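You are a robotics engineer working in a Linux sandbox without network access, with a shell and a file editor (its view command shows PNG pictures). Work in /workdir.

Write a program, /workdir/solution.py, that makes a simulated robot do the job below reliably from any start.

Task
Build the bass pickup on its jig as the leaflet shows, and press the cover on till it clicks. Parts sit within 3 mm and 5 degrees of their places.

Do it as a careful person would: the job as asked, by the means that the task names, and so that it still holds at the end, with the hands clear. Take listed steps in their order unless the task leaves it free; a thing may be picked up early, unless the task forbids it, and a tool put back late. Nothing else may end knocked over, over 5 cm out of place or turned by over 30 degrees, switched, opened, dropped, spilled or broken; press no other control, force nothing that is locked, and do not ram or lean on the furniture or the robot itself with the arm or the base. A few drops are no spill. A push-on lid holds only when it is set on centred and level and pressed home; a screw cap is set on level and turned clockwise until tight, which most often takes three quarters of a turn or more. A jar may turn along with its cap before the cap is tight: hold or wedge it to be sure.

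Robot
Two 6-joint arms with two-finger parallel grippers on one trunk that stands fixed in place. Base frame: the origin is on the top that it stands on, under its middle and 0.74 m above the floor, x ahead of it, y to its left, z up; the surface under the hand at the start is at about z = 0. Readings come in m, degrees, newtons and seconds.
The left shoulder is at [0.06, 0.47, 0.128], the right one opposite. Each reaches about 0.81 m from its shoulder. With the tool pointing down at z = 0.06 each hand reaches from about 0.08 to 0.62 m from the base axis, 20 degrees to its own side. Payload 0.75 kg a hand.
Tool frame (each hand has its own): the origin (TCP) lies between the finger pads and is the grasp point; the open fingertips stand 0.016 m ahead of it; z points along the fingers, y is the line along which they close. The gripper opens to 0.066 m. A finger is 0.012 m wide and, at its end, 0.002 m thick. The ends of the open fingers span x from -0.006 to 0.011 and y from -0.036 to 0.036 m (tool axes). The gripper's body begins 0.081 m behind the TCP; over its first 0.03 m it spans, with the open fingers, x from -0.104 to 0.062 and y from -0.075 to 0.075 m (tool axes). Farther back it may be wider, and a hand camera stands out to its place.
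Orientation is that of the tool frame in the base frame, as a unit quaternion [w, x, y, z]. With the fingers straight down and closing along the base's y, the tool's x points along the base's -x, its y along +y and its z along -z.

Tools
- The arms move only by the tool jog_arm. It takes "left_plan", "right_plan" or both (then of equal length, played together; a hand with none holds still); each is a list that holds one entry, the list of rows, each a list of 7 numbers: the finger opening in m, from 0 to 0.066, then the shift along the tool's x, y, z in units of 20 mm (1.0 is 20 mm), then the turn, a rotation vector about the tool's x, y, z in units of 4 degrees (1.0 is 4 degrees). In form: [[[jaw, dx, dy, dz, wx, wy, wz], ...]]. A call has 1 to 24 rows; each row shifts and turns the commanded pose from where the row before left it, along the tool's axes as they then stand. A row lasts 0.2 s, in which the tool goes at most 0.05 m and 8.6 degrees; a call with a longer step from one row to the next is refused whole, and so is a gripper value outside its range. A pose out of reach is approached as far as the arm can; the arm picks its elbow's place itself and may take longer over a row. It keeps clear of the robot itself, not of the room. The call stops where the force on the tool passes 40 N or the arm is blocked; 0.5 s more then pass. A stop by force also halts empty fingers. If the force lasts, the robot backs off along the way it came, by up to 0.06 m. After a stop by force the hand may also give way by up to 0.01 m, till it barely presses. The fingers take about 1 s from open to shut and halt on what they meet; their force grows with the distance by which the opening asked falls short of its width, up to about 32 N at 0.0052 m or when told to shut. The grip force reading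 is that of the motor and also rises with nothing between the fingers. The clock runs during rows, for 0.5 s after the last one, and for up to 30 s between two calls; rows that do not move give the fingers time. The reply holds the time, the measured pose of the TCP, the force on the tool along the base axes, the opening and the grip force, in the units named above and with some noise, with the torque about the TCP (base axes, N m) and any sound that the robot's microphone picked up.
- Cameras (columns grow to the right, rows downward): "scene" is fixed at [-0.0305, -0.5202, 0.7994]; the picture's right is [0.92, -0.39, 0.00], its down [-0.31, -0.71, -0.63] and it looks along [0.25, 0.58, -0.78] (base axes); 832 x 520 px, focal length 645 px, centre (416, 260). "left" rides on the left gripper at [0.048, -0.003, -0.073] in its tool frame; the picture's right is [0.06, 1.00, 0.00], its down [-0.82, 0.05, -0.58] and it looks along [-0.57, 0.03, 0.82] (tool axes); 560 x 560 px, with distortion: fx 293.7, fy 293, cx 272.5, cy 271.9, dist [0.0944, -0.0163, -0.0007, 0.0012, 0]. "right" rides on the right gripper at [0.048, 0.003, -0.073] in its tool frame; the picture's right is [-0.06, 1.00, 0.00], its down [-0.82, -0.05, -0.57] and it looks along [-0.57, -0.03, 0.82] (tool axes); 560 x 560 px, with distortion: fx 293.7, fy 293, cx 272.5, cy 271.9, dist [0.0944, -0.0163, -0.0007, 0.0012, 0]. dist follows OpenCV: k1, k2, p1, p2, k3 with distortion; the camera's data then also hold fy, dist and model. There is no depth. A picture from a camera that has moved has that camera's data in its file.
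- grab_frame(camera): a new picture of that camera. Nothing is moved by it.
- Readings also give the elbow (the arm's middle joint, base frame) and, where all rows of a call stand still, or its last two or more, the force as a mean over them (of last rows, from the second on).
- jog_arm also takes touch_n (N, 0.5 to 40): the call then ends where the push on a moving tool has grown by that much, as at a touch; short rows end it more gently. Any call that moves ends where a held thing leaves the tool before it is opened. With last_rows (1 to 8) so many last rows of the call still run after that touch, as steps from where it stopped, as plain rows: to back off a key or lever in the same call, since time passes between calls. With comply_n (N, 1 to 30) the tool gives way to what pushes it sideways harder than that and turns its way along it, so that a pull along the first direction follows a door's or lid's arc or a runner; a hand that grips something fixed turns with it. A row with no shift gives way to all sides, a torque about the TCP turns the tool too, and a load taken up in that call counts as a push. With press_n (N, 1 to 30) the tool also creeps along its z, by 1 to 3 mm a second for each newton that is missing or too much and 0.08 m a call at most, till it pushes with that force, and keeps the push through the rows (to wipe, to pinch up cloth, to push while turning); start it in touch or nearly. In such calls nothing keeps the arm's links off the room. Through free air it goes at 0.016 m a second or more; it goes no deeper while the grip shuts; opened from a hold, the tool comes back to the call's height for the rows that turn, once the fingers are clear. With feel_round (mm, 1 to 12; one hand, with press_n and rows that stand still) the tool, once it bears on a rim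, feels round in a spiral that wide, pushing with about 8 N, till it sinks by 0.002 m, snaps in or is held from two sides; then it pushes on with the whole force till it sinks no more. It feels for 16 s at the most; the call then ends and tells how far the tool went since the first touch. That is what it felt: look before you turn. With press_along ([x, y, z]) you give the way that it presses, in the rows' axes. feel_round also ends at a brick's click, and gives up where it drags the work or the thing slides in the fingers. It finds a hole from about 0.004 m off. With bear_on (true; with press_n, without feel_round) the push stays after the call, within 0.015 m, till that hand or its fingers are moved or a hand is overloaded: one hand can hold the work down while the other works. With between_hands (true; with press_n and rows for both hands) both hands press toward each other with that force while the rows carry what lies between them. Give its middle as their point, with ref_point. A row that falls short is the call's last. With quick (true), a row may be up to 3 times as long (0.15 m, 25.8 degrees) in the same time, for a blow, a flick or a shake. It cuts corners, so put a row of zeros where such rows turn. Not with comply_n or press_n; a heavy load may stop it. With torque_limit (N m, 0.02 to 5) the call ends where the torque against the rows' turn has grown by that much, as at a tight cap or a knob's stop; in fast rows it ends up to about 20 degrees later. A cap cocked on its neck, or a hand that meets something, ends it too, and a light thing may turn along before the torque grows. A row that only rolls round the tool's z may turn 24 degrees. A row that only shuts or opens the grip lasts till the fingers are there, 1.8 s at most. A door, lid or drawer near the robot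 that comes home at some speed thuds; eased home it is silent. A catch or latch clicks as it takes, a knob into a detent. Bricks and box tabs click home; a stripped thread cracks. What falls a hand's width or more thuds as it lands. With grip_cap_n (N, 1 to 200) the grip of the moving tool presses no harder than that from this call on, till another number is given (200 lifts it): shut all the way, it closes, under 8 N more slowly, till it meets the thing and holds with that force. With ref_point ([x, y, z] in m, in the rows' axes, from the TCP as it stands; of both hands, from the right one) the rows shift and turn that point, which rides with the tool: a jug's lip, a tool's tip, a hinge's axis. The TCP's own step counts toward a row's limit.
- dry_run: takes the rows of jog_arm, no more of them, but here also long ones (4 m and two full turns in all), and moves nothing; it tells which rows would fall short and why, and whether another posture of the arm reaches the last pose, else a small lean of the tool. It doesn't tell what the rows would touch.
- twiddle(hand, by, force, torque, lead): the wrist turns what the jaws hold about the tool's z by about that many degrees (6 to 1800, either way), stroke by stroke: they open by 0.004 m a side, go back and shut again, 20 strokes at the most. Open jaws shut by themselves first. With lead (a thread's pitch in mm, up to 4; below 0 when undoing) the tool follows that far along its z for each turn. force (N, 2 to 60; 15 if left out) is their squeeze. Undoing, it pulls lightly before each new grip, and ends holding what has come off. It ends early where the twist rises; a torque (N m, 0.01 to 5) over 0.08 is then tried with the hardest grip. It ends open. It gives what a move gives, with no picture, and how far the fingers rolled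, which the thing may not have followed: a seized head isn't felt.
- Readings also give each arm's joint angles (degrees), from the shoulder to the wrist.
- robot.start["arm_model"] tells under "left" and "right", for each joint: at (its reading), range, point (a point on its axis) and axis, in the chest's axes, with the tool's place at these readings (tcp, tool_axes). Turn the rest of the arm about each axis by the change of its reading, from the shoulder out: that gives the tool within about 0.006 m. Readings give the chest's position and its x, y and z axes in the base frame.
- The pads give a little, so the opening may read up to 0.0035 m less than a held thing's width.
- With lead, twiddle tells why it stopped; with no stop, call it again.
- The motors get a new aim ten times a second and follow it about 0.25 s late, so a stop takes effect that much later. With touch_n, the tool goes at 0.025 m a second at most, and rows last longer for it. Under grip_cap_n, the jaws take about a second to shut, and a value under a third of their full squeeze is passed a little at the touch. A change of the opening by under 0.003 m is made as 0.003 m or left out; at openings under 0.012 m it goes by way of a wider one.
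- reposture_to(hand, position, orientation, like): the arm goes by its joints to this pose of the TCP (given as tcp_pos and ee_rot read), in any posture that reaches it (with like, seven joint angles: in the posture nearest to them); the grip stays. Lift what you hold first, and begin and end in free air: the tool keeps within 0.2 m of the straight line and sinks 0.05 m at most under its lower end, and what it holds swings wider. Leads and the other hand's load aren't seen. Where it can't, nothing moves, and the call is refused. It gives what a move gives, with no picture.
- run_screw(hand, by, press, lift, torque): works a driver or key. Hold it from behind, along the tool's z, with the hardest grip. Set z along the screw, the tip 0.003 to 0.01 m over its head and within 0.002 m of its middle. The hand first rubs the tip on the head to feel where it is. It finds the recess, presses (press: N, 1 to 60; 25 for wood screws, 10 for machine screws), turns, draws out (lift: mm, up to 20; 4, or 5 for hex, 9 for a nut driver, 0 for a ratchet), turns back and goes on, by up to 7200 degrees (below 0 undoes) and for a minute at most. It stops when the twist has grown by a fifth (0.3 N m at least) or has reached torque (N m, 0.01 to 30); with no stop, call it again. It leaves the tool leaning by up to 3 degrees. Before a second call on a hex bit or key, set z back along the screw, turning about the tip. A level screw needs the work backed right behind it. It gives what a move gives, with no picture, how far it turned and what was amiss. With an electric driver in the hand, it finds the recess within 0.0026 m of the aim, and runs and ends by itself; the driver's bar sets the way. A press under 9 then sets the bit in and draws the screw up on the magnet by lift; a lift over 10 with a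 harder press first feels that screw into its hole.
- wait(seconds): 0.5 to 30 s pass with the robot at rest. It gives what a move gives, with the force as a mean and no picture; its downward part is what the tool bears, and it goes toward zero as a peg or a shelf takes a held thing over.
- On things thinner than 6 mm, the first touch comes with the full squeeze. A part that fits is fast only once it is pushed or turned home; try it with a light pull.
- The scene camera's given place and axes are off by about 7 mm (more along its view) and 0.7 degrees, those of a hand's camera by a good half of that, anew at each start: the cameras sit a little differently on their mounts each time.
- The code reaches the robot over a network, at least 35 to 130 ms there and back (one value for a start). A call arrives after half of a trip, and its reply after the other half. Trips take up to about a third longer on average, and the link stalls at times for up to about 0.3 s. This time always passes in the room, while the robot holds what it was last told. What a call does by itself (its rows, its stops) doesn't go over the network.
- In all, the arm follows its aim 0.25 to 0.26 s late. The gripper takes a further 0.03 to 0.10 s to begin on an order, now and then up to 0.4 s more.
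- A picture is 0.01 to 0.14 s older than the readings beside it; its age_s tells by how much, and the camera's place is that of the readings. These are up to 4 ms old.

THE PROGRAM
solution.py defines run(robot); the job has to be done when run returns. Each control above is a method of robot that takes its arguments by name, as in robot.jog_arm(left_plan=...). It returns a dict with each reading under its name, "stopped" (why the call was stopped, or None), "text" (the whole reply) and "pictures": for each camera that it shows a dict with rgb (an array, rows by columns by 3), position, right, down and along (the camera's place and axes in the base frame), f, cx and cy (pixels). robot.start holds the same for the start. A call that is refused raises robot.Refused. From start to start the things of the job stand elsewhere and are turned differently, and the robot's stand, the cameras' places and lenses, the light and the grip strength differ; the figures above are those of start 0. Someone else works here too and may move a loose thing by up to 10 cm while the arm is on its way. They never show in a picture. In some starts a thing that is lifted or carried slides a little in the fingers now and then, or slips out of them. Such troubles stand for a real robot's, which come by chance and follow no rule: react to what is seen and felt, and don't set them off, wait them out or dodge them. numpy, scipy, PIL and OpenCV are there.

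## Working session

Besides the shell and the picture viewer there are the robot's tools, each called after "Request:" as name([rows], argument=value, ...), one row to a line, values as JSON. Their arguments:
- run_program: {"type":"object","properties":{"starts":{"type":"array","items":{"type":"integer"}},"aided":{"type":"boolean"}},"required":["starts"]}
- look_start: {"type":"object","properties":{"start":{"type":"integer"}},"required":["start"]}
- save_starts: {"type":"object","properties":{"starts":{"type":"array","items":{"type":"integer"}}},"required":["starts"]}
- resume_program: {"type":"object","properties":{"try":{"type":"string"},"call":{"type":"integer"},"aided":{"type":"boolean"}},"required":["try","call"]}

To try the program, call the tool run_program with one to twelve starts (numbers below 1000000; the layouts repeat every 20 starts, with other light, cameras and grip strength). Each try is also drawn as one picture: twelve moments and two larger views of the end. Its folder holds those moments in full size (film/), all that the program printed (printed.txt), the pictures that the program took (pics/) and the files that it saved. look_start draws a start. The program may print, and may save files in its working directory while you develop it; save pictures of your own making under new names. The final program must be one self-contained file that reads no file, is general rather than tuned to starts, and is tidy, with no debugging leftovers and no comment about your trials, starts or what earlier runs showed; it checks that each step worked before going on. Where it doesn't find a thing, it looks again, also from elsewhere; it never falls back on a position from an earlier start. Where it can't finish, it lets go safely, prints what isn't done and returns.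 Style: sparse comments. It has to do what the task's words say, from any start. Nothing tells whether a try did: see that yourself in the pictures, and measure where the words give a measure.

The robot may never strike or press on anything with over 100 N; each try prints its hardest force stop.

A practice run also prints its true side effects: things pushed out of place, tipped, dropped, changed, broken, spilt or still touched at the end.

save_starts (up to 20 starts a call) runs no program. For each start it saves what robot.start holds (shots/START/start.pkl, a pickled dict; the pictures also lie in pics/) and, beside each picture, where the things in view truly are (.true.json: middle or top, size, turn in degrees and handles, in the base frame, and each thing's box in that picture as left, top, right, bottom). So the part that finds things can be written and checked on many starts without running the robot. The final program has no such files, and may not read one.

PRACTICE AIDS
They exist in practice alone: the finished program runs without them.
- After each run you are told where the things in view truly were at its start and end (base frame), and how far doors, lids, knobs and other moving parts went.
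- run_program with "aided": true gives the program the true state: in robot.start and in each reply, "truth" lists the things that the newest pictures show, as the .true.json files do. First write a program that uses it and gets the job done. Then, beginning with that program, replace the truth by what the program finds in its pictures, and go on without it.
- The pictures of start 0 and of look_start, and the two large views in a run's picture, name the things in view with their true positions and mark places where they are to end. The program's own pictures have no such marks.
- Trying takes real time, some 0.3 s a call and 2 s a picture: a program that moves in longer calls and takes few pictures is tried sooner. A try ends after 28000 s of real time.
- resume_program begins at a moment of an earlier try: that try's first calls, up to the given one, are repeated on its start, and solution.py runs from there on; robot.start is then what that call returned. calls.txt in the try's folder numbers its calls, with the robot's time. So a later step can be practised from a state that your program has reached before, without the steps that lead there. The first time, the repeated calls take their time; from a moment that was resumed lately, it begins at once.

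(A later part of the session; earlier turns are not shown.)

```bash
cd /workdir/dev && cat s_find.py s_shapes.py
```

```text
from s_plan import *
# ---- finding things


def stripe_places(view):
    """Places where the middle of the jig's red stripe may be, the likeliest first."""
    r, g, b = np.moveaxis(view.img, 2, 0)
    red = ((r - g > 0.3 * r) & (np.abs(g - b) < 0.2 * r) & (r > 50) & (view.free > 0)).astype(np.uint8)
    count, labels = cv2.connectedComponents(cv2.morphologyEx(red, cv2.MORPH_CLOSE, np.ones((7, 7), np.uint8)))
    places = []
    for k in range(1, count):
        uv = np.argwhere(labels == k)[:, ::-1]
        P = view.on_plane(uv, JIG_TOP)[:, :2].astype(np.float32)
        middle, sides, _ = cv2.minAreaRect(P)
        if len(uv) > 80 and min(sides) < 25 and 35 < np.ptp(P[:, 1]) < 200:
            hidden = max(140 - max(sides), 0) / 2
            places += [(-len(uv), middle[0], middle[1] + d) for d in ((-hidden, hidden) if hidden > 8 else (0,))]
    return [np.array(place[1:]) for place in sorted(places)[:5]]


def find_leaflet(views):
    guess = LEAFLET_PLACE
    fits = [fit(views, LEAFLET, guess, spread([15, 50, 0.5], [0.3, 1, 4]), 25, [(BOARD, pose())], nudge(guess, np.r_[0, y, 0, 0, 0, 0]))
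            for y in (-80, -50, -20, 10, 40)]
    best = max(fits, key=lambda found: found.score)
    return best.T if best.score > 0.5 else nudge(guess, np.r_[-15, 0, 0, 0, 0, 0])


def unmasked(view, boxes, margin=1):
    """Where the picture is free of these boxes, each a pose with its low and high corner."""
    hidden = np.zeros_like(view.free)
    for T, low, high in boxes:
        grid = np.stack(np.meshgrid(*np.linspace(low, high, 5).T), -1).reshape(-1, 3)
        C = apply(inv(view.T) @ T, grid)
        uv = np.clip(view.pixels(C[C[:, 2] > 10]), -5000, 5000).astype(np.int32)
        if len(uv) > 2:
            cv2.fillConvexPoly(hidden, cv2.convexHull(uv), 255)
    return view.free & ~cv2.dilate(hidden, np.ones((2 * margin + 1,) * 2, np.uint8))


class Chart:
    """The direction of edges at a given height, seen from above and averaged over views."""

    SYMMETRY = 2

    def __init__(self, views, masks, low, high, z, step):
        self.low, self.step = np.array(low, float), step
        X, Y = np.meshgrid(*(np.arange(a, b, step) for a, b in zip(low, high)), indexing="ij")
        self.P = np.dstack([X, Y, np.full_like(X, z, float)])
        self.field, self.weight = np.zeros(X.shape + (2,), np.float32), np.zeros(X.shape, np.float32)
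        for view, mask in zip(views, masks):
            ray = (view.T[:3, 3] - self.P).astype(np.float32)
            far = np.linalg.norm(ray, axis=2)
            C = -ray @ view.T[:3, :3].astype(np.float32)
            uv = view.pixels(C).astype(np.float32)
            seen = (view.sample(mask, uv) > 250) & (C[..., 2] > 10)
            weight = cv2.erode(seen.astype(np.float32), np.ones((3, 3))) * (ray[..., 2] / far) ** 4 / np.maximum(far / 220, 1) ** 2
            shrink = step * view.f / (view.T[2, 3] - z)
            img = view.sample(cv2.GaussianBlur(view.img, (0, 0), 0.4 * shrink), uv)
            self.field += self.edges(img) * weight[..., None]
            self.weight += weight
        self.field /= self.weight[..., None] + 0.08

    def edges(self, img):
        gx, gy = (cv2.Sobel(img, -1, *d, scale=1 / 8) for d in ((0, 1), (1, 0)))
        xx, yy, xy = ((a * b).sum(2) for a, b in ((gx, gx), (gy, gy), (gx, gy)))
        return np.dstack([xx - yy, 2 * xy]) / (xx + yy + (1.5 + 0.02 * img.mean(2)) ** 2)[..., None]

    def scores(self, outline, yaw):
        """How well the edges (rows of x, y, their direction and weight) match at each place."""
        xy = outline[:, :2] @ rot("z", yaw)[:2, :2].T / self.step
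        n = int(np.abs(xy).max()) + 2
        normal = self.SYMMETRY * (outline[:, 2] + np.radians(yaw - 90))
        total = 0
        for k, wave in enumerate((np.cos, np.sin)):
            kernel = np.zeros((2 * n + 1, 2 * n + 1), np.float32)
            np.add.at(kernel, tuple(np.round(xy + n).astype(int).T), wave(normal) * outline[:, 3])
            total = total + cv2.filter2D(self.field[..., k], -1, kernel, borderType=cv2.BORDER_CONSTANT)
        return total / outline[outline[:, 3] > 0, 3].sum()

    def peaks(self, outline, yaws, allowed, least, apart):
        stack = np.array([self.scores(outline, yaw) for yaw in yaws])
        best = stack.max(0) * allowed
        top = (best > least) & (best >= cv2.dilate(best, np.ones((int(apart / self.step) | 1,) * 2)))
        return [(float(best[i, j]), self.P[i, j], yaws[stack[:, i, j].argmax()]) for i, j in np.argwhere(top)]


class ShadeChart(Chart):
    """A chart on which only dark things on a lighter ground match."""

    SYMMETRY = 1

    def edges(self, img):
        grey = img.max(2)
        slope = np.dstack([cv2.Sobel(grey, -1, *d, scale=1 / 8) for d in ((0, 1), (1, 0))])
        return slope / (np.linalg.norm(slope, axis=2) + 1.5 + 0.03 * grey)[..., None]


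def outline_of(shape, above):
    D = shape.data[shape.data[:, 2] > above]
    return np.c_[D[:, :2], np.arctan2(D[:, 4], D[:, 3]), np.ones(len(D))]


def box_outline(hx, hy):
    """A long box, whose sides must not go on beyond its ends."""
    s = Shape(1.0)
    s.rect((0, 0, 0), hx, hy)
    beyond = [(x, i * (hy + d), np.sign(x) * np.pi / 2, -1) for x in (-hx, hx) for i in (-1, 1) for d in np.arange(3, 3 + hy / 2)]
    return np.vstack([outline_of(s, -1), beyond])


# Ways to lie: kind, turn, height of the middle and of the outline, the outline, the chart's step, the yaws, the least match
LIES = [("cover", np.eye(3), 9.6, 19.2, outline_of(COVER, 19), 2.0, np.arange(0, 180, 5), 0.25),
        ("baseplate", np.eye(3), 3.45, 6.6, outline_of(PLATE, 1), 2.0, np.arange(0, 180, 4), 0.25),
        ("coil", np.eye(3), 6.15, 12.3, outline_of(COIL, 12), 1.5, np.arange(0, 180, 4), 0.25),
        ("coil", rot("y", 90), 10.9, 21.8, box_outline(6.1, 39), 1.5, np.arange(0, 180, 4), 0.3),
        ("pole", np.eye(3), 10.0, 19.6, outline_of(POLE, 19), 0.8, [0], 0.36),
        ("pole", rot("x", 90), 4.75, 7.5, box_outline(3.2, 10), 1.0, np.arange(0, 180, 12), 0.54)]
COUNTS = {"baseplate": 1, "magnet": 1, "coil": 2, "pole": 8, "cover": 1}
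# The least share of a shape's edges that must be found in a picture
LEAST = {COIL: 0.62, COVER: 0.58, LYING_POLE: 0.4}
LEVELS = (0.0, BOARD_TOP, 20.55, JIG_TOP)
MARKS = [(pose((-37.4, 0, JIG_TOP)), (-5, -71, 0), (5, 71, 1))]
MARKS += [(T, (*-(half + r), -8), (*(half + r), 0)) for T, half, r in FITTINGS]
JIG_SIDES = [(pose(), (x, -75, BOARD_TOP), (x, 75, JIG_TOP)) for x in (-45, 45)]
JIG_SIDES += [(pose(), (-45, y, BOARD_TOP), (45, y, JIG_TOP)) for y in (-75, 75)]


def blockers(parts, but=None):
    return [(BOARD, pose())] + [(part.shape, part.T) for part in parts if part is not but]


def best_views(views, point):
    def appeal(view):
        ray = view.T[:3, 3] - point
        return view.clear(view.project(point)) * ray[2] ** 2 / np.linalg.norm(ray) ** 3

    return [view for view in sorted(views, key=appeal)[-3:] if appeal(view) > 0.25 * max(map(appeal, views))]


def measure(views, part, others, reach=6.0, doubt=4.0):
    """Fits a part's pose: resting level where it is thought to be, or else tipped."""
    def attempt(prior, start=None):
        return fit(views, part.shape, part.T, prior, reach, others, start)

    views = best_views(views, part.centre)
    level = np.abs(part.T[2, :3]).max() > 0.999 or part.kind == "magnet"
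    best = attempt(spread([doubt, doubt, 0.25], [0.25, 0.25, 2 * doubt]) if level else spread([doubt, doubt, 1.5], [2, 2, 2 * doubt]))
    if part.kind not in ("pole", "magnet") and best.score < 0.8:
        for tip in ((0, 0), (12, 0), (-12, 0), (0, 12), (0, -12)):
            R = turn(np.radians([*tip, 0]))
            found = attempt(spread(6, 9), pose(part.centre + R @ (part.T[:3, 3] - part.centre), R @ part.T[:3, :3]))
            best = found if found.score > best.score + (0.1 if level else 0.02) else best
    for view in views:  #DBG
        note_item(view, part.shape, best.T)  #DBG
    return best


def dark_bar(views, part):
    """From 0 to 1, how much the magnet's place looks like an even dark grey bar on a lighter ground."""
    (F, (hx, _, hz)), marks = part.stance(), []
    top = [(x * hx, y, 2 * hz) for x in (-0.45, 0.45) for y in np.linspace(-31, 31, 10)]
    sides = [[(x, y, hz) for y in np.linspace(-28, 28, 7)] for x in (-11, 11)] + [[(x, y, hz) for x in (-2, 0, 2)] for y in (-41, 41)]
    for view in views:
        spots = [view.project(apply(F, P)) for P in [top] + sides]
        if view.clear(spots[0]).mean() > 0.5 and sum(view.clear(uv).any() for uv in spots) > 3:
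            inner, *outer = [view.sample(view.img, uv[view.clear(uv)][None])[0] for uv in spots if view.clear(uv).any()]
            low, high = np.percentile(inner.max(1), (5, 95)) + 1
            contrast = np.mean(sorted(np.median(side.max(1)) for side in outer)[1:]) / high
            plain = high < 1.4 * low and np.ptp(np.median(inner, 0)) < 0.25 * high and 0.4 < low / np.median(view.img[view.free > 0]) < 1
            marks.append(plain * np.clip((contrast - 1) / 0.28, 0, 1))
    return np.median(marks) if marks else 0.0


def colour_fits(views, part):
    """Whether the part's top is lighter than a hole, as dark as the magnet, or as red as a coil's winding."""
    F, half = part.stance()
    P = apply(F, [(0, y, 2 * half[2]) for y in np.linspace(-0.7, 0.7, 9) * half[1]])
    colours = [np.median(view.sample(view.img, view.project(P)[None])[0], 0) / np.median(view.img[view.free > 0]) for view in views]
    if not colours:
        return False
    r, g, b = np.median(colours, 0)
    part.colour = np.array([r, g, b])  #DBG
    if part.kind == "pole":
        return np.max(colours, 0)[2] > 0.62
    return max(r, g, b) < 0.95 if part.kind == "magnet" else part.kind != "coil" or part.upright or r > 1.45 * g


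def overlap(a, b):
    F, half = b.stance()
    return (np.abs(apply(inv(F), a.centre) - UP * half[2]) < half + [3, 3, 4]).all()


def buried(part):
    """Whether the part would reach into the board, the jig or the rack."""
    F, half = part.stance()
    foot = apply(F, 0.6 * half * list(itertools.product((-1, 1), (-1, 1), (0,))))
    in_rack = part.shape is POLE and np.linalg.norm(RACK_HOLES - part.centre[:2], axis=1).min() < 3
    return not in_rack and (ground(foot) > foot[:, 2] + 4).any()


def detect(views, known, scenery, low, high, levels):
    """Parts that the views show besides the known ones."""
    found = []
    for kind, R, middle, top, outline, step, yaws, least in LIES:
        if kind != "pole" and sum(part.score > 0.7 for part in known + found if part.kind == kind) >= COUNTS[kind]:
            continue
        doubtful = [part for part in found if part.kind == kind and part.score < 0.65]
        masks = [unmasked(view, scenery + MARKS + [part.box for part in known + found if part not in doubtful]) for view in views]
        peaks = []
        for level in levels:
            T, half, _ = next(surface for surface in SURFACES if surface[0][2, 3] == level)
            corners = np.maximum(low, T[:2, 3] - half - 50), np.minimum(high, T[:2, 3] + half + 50)
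            if (corners[1] - corners[0]).min() < 20:
                continue
            chart = Chart(views, masks, *corners, level + top, step)
            allowed = (ground(chart.P) == level).astype(np.uint8)
            for hole in RACK_HOLES if level == BOARD_TOP and kind == "pole" else ():
                cv2.circle(allowed, np.round((hole - chart.low) / step).astype(int)[::-1].tolist(), 2, 1, -1)
            allowed = cv2.dilate(allowed, np.ones((5, 5), np.uint8))
            peaks += [(*peak, level) for peak in chart.peaks(outline, yaws, allowed, least, 9 if kind == "pole" else 25)]
        for _, at, yaw, level in sorted(peaks, key=lambda peak: -peak[0])[:24 if kind == "pole" else 6]:
            part = Part(kind, pose(np.r_[at[:2], level + middle], rot("z", yaw) @ R) @ pose(-UP * Part.SIZES[kind][2]))
            sure = [other for other in known + found if other not in doubtful]
            if any(overlap(part, other) for other in sure):
                continue
            fitted = measure(views, part, blockers(sure))
            part.T, part.score = fitted.T, fitted.score
            part.match = _  #DBG
            rivals = [other for other in known + found if overlap(part, other) or other in doubtful and overlap(other, part)]
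            beaten = all(other in doubtful and other.score < part.score for other in rivals)
            shown = part.score > max(LEAST.get(part.shape, 0), 0.5) and (kind == "pole" or fitted.count >= 40)
            if shown and beaten and not buried(part) and colour_fits(best_views(views, part.centre), part):
                found = [other for other in found if other not in rivals] + [part]
    return found


def find_magnet(views, known, scenery, low, high):
    """The magnet, if it shows. It may have come to lie on other things, aslant, or on its edge."""
    def attempt(middle, length, roll):
        x = unit(cross(length, UP))
        axes = np.c_[x, length, cross(x, length)]
        part, near = Part("magnet", pose(middle, axes @ rot("y", roll)) @ pose(-2.4 * UP)), best_views(views, middle)
        found = fit(near, part.shape, part.T, turned(spread([6, 6, 4], [6, 2, 6]), axes), 8, blockers([]))
        part.T = found.T
        left, keel, right = (apply(part.stance()[0], [(x, y, 0) for y in range(-32, 33, 8)]) for x in (-9, 0, 9))
        clear = keel[:, 2] - ground(keel)
        # The shaded side of a step looks much like it
        if found.count > 60 and -3 < clear.min() < 14 and (ground(left) == ground(right)).mean() > 0.4:
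            part.score = found.score * (0.4 + 0.6 * dark_bar(near, part)) * (1 if part.upright else 0.8)
        if np.abs(clear).max() < 4 and np.ptp(keel[:, 2]) < 6:
            part.T = pose(part.centre - UP * clear.mean(), rot("z", np.degrees(np.arctan2(-found.T[0, 1], found.T[1, 1]))) @ rot("y", roll)) @ pose(-2.4 * UP)
        return part

    def best_of(parts, count):
        parts = sorted(parts, key=lambda part: -part.score)
        return [part for k, part in enumerate(parts)
                if all(np.linalg.norm(part.centre - other.centre) > 4 or part.upright != other.upright for other in parts[:k])][:count]

    masks = [unmasked(view, scenery + JIG_SIDES + [part.box for part in known if part.kind in ("coil", "cover")]) for view in views]
    peaks, rng = [], np.random.default_rng(0)
    for level in (0, BOARD_TOP, REST_TOP, JIG_TOP, JIG_TOP + LEDGE):
        chart = ShadeChart(views, masks, low, high, level + 4.75, 1.5)
        under = ground(chart.P)
        peaks += chart.peaks(box_outline(5, 34), np.arange(0, 180, 4), (under <= level) & (under >= min(level, BOARD_TOP)), 0.15, 12)
    peaks = sorted(peaks, key=lambda peak: -peak[0])[:60]
    pool = [attempt(at - 1.5 * UP, rot("z", yaw) @ rot("x", tip)[:, 1], roll) for _, at, yaw in peaks for tip in (0, -16, 16) for roll in (0, 90)]
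    for count in (32, 20, 12, 8, 4, 3):
        pool = best_of(pool, count)
        if DB.get("tell"): print([(np.round(p.centre).astype(int).tolist(), p.upright, round(float(p.score), 2)) for p in pool[:4]])  #DBG
        pool += [attempt(apply(part.T, rng.normal(2.4 * UP, [4, 6, 4])), unit(rng.normal(part.T[:3, 1], 0.12)), 90 * (not part.upright))
                 for part in pool for _ in range(8)]
    return [part for part in best_of(pool, 1) if part.score > 0.53]
from s_fit import *
# ---- the things of the job, in mm: each has its length along y and its foot at z = 0

BOARD_TOP, JIG_TOP, REST_TOP = 13.0, 31.0, 21.0
FLOOR, LEDGE, PIN_TOP = 1.9, 6.65, 12.9
ROWS, HOLES = (11.53, -11.53), (-28.5, -9.5, 9.5, 28.5)
RACK_HOLES = np.array([(x, -189.25 + 36.03 * k) for x in (-46.86, -2.74) for k in (-1.5, -0.5, 0.5, 1.5)])
LEAFLET_PLACE = pose((183, 0, 4.5), rot("y", 29))
RESTS = {"baseplate": (-44.9, 205.4, REST_TOP), "magnet": (30.6, 205.4, REST_TOP)}


def stripe_shape():
    s = Shape(3.0)
    s.rect((-37.4, 0, 31.75), 4.58, 70.25, side=0, tint=RED)
    return s


def board_shape():
    s = stripe_shape()
    s.rect((0, 0, JIG_TOP - 0.25), 44.48, 74.58)
    s.solid((-44.5, -74.5, BOARD_TOP), (44.5, 74.5, JIG_TOP - 0.25))
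    s.step = 5.0
    s.rect((25.35, 0, BOARD_TOP - 0.4), 115, 280, tint=WARM)
    s.rect((25.35, 0, BOARD_TOP), 110.35, 275.5, side=0, tint=COOL)
    s.solid((-89.6, -280, 0), (140.3, 280, BOARD_TOP - 0.4))
    s.step = 4.0
    s.rect((-24.8, -189.25, 20.55), 38.12, 71.3, 5.5)
    s.solid((-62, -259, BOARD_TOP), (12, -120, 20.55))
    for x, y in RACK_HOLES:
        s.ring((x, y, 20.55), 5.12, 10, tint=DARK)
    return s


def plate_shape():
    s = Shape(1.5)
    s.solid((-22.5, -43.3, 0), (22.5, 43.3, FLOOR))
    s.solid((-6, -55, 0), (6, 55, FLOOR))
    for i in (-1, 1):
        s.rect((0, i * 39.35, LEDGE), 22.48, 4.0)
        s.solid((-22.5, i * 39.35 - 4, 0), (22.5, i * 39.35 + 4, LEDGE))
        s.solid((i * 21.55 - 0.9, -36, 0), (i * 21.55 + 0.9, 36, LEDGE))
        for x, z, face in ((22.48, 6.9, UP), (20.6, 6.9, UP), (22.48, 0, (i, 0, 0))):
            s.line((i * x, -35.3, z), (i * x, 35.3, z), face, face, count=24)
        s.ring((0, i * 51.15, FLOOR), 2.28, 12)
        s.line((-1.6, i * 56.1, FLOOR), (1.6, i * 56.1, FLOOR), UP, UP, count=4)
        for j in (-1, 1):
            s.line((j * 6, i * 43.4, FLOOR), (j * 6, i * 51.7, FLOOR), UP, UP, count=6)
            s.arc((j * 1.6, i * 51.7, FLOOR), 4.4, np.degrees(np.arctan2(i, j)) - 45, 90, 1, 0, ANY, count=4)
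            s.rods.append((np.array([j * ROWS[0], i * 38.07, LEDGE + 0.5]), 1.2, 4.8, 4))
            s.ring((j * ROWS[0], i * 38.07, PIN_TOP - 0.6), 1.2, 8)
    return s


def magnet_shape():
    """The magnet's outline alone, as its top hardly stands out from its sides."""
    s = Shape(1.5)
    s.rect((0, 0, 4.75), 5.47, 34.05)
    for row in s.rows:
        row[:, 6:9] = row[:, 9:12] = 0.16 * UP - row[:, 9:12]
    s.rect((0, 0, 0), 5.47, 34.05, cap=-1, tint=DARK)
    s.solid((-5.4, -34, 0), (5.4, 34, 4.75))
    return s


class Bar(Shape):
    """The magnet's outline in any attitude."""

    def __init__(self):
        super().__init__(1.5)
        self.rect((0, 0, 4.75), 5.47, 34.05)
        self.rect((0, 0, 0), 5.47, 34.05, cap=-1)
        for x, y in itertools.product((-1, 1), repeat=2):
            self.line((5.47 * x, 34.05 * y, 0), (5.47 * x, 34.05 * y, 4.75), (x, 0, 0), (0, y, 0))
        self.solid((-5.4, -34, 0), (5.4, 34, 4.75))

    def seen_from(self, eye):
        ray = eye - self.data[:, :3]
        return self.data[(ray * self.data[:, 6:9]).sum(1) * (ray * self.data[:, 9:12]).sum(1) < 0]


def coil_shape(faces):
    s = Shape(1.5)
    s.solid((-10, -36, 0), (10, 36, 12.3))
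    s.solid((-6, -41, 0), (6, 41, 12.3))
    for cap in faces:
        z = 6.15 + 6.15 * cap
        s.rect((0, 0, z), 10.92, 42.05, 7.6, cap)
        for y in HOLES:
            s.ring((0, y, z), 4.98, 20, cap, tint=-cap * np.array(LIGHT))
        for y in (-38.03, 38.03):
            s.ring((0, y, z), 1.52, 10, cap, tint=-cap * np.array(LIGHT))
    return s


def pole_shape(aloft):
    """A pole's sides mirror what it stands on, so they show well only aloft."""
    s = Shape(convex=True)
    s.solid((-4.2, -4.2, 0), (4.2, 4.2, 20))
    for cap in (-1, 1):
        s.ring((0, 0, 10 + 10 * cap), 3.9, 20, cap)
        s.ring((0, 0, 10 + 9.15 * cap), 4.75, 24, cap, 1 if aloft else 0)
    if aloft:
        s.rods.append((np.array([0, 0, 1.0]), 4.75, 18.0, 14))
    return s


class LyingPole(Shape):
    """A pole with its y up. What shows of it is the band that mirrors the room above."""

    def seen_from(self, eye):
        band, middle = Shape(1.2), 90 - np.degrees(np.arctan2(eye[0], eye[1])) / 2
        for side, ends in ((-1, (18.5, 1.5)), (1, (1.5, 18.5))):
            out = rot("z", middle - 43 * side)[:, 0]
            band.line(*(4.75 * out + UP * z for z in ends[::-1]), out, out, LIGHT)
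            band.arc(UP * (10 + 9.6 * side), 4.4, middle - 40, 80, side, 1, ANY, count=8)
        return band.data


def cover_shape():
    s = Shape(2.0)
    s.rect((0, 0, 19.2), 25.5, 46.5, 4.5)
    s.rect((0, 0, 0), 25.5, 46.5, 4.5, cap=-1, tint=DARK)
    s.solid((-24.5, -45.5, 0), (24.5, 45.5, 19.2))
    for x in ROWS:
        for y in HOLES:
            s.ring((x, y, 19.2), 5.6, 16)
    return s


def leaflet_shape():
    """The leaflet's front face, with z up its slope."""
    s = Shape(6.0)
    corners = [(0, 210, 200), (0, 210, 0), (0, -210, 0), (0, -210, 200)]
    for a, b in zip(corners, corners[1:]):
        s.line(a, b, (-1, 0, 0), (-1, 0, 0), LIGHT)
    s.solid((1, -212, 0), (3, 212, 285))
    return s


STRIPE, BOARD, PLATE, MAGNET, WHOLE_MAGNET = stripe_shape(), board_shape(), plate_shape(), magnet_shape(), Bar()
COIL, WHOLE_COIL, POLE, WHOLE_POLE = coil_shape([1]), coil_shape([1, -1]), pole_shape(False), pole_shape(True)
COVER, LEAFLET, LYING_POLE = cover_shape(), leaflet_shape(), LyingPole()
LYING_POLE.boxes = POLE.boxes

# ---- the fingers, in the tool frame

TIP = np.array([3.8, 0.0, 16.0])
FINGER = np.array([(8.72, 0, 16), (-1.13, 0, 16), (-28.7, 7.7, -60), (-28.7, 60, -60), (19.9, 26.5, -40), (8.72, 2, 16)])
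KNUCKLE = np.array([(25, 8, -41), (25, 70, -41), (-28.7, 90, -60), (-28.7, 9, -60)])


def finger(points, side, opening):
    return (points + [0, opening / 2 - 0.07, 0]) * [1, side, 1]


def fingers_shape(opening):
    s = Shape()
    for side in (-1, 1):
        P = finger(FINGER, side, opening)
        for i, j, begin, end, count in ((0, 1, 0.15, 0.85, 10), (1, 2, 0.03, 0.85, 25), (4, 5, 0.27, 0.96, 20)):
            a, b = (P[i] + (P[j] - P[i]) * t for t in (begin, end)[::side])
            s.line(a, b, -UP, -UP, DARK, count=count)
    return s
```

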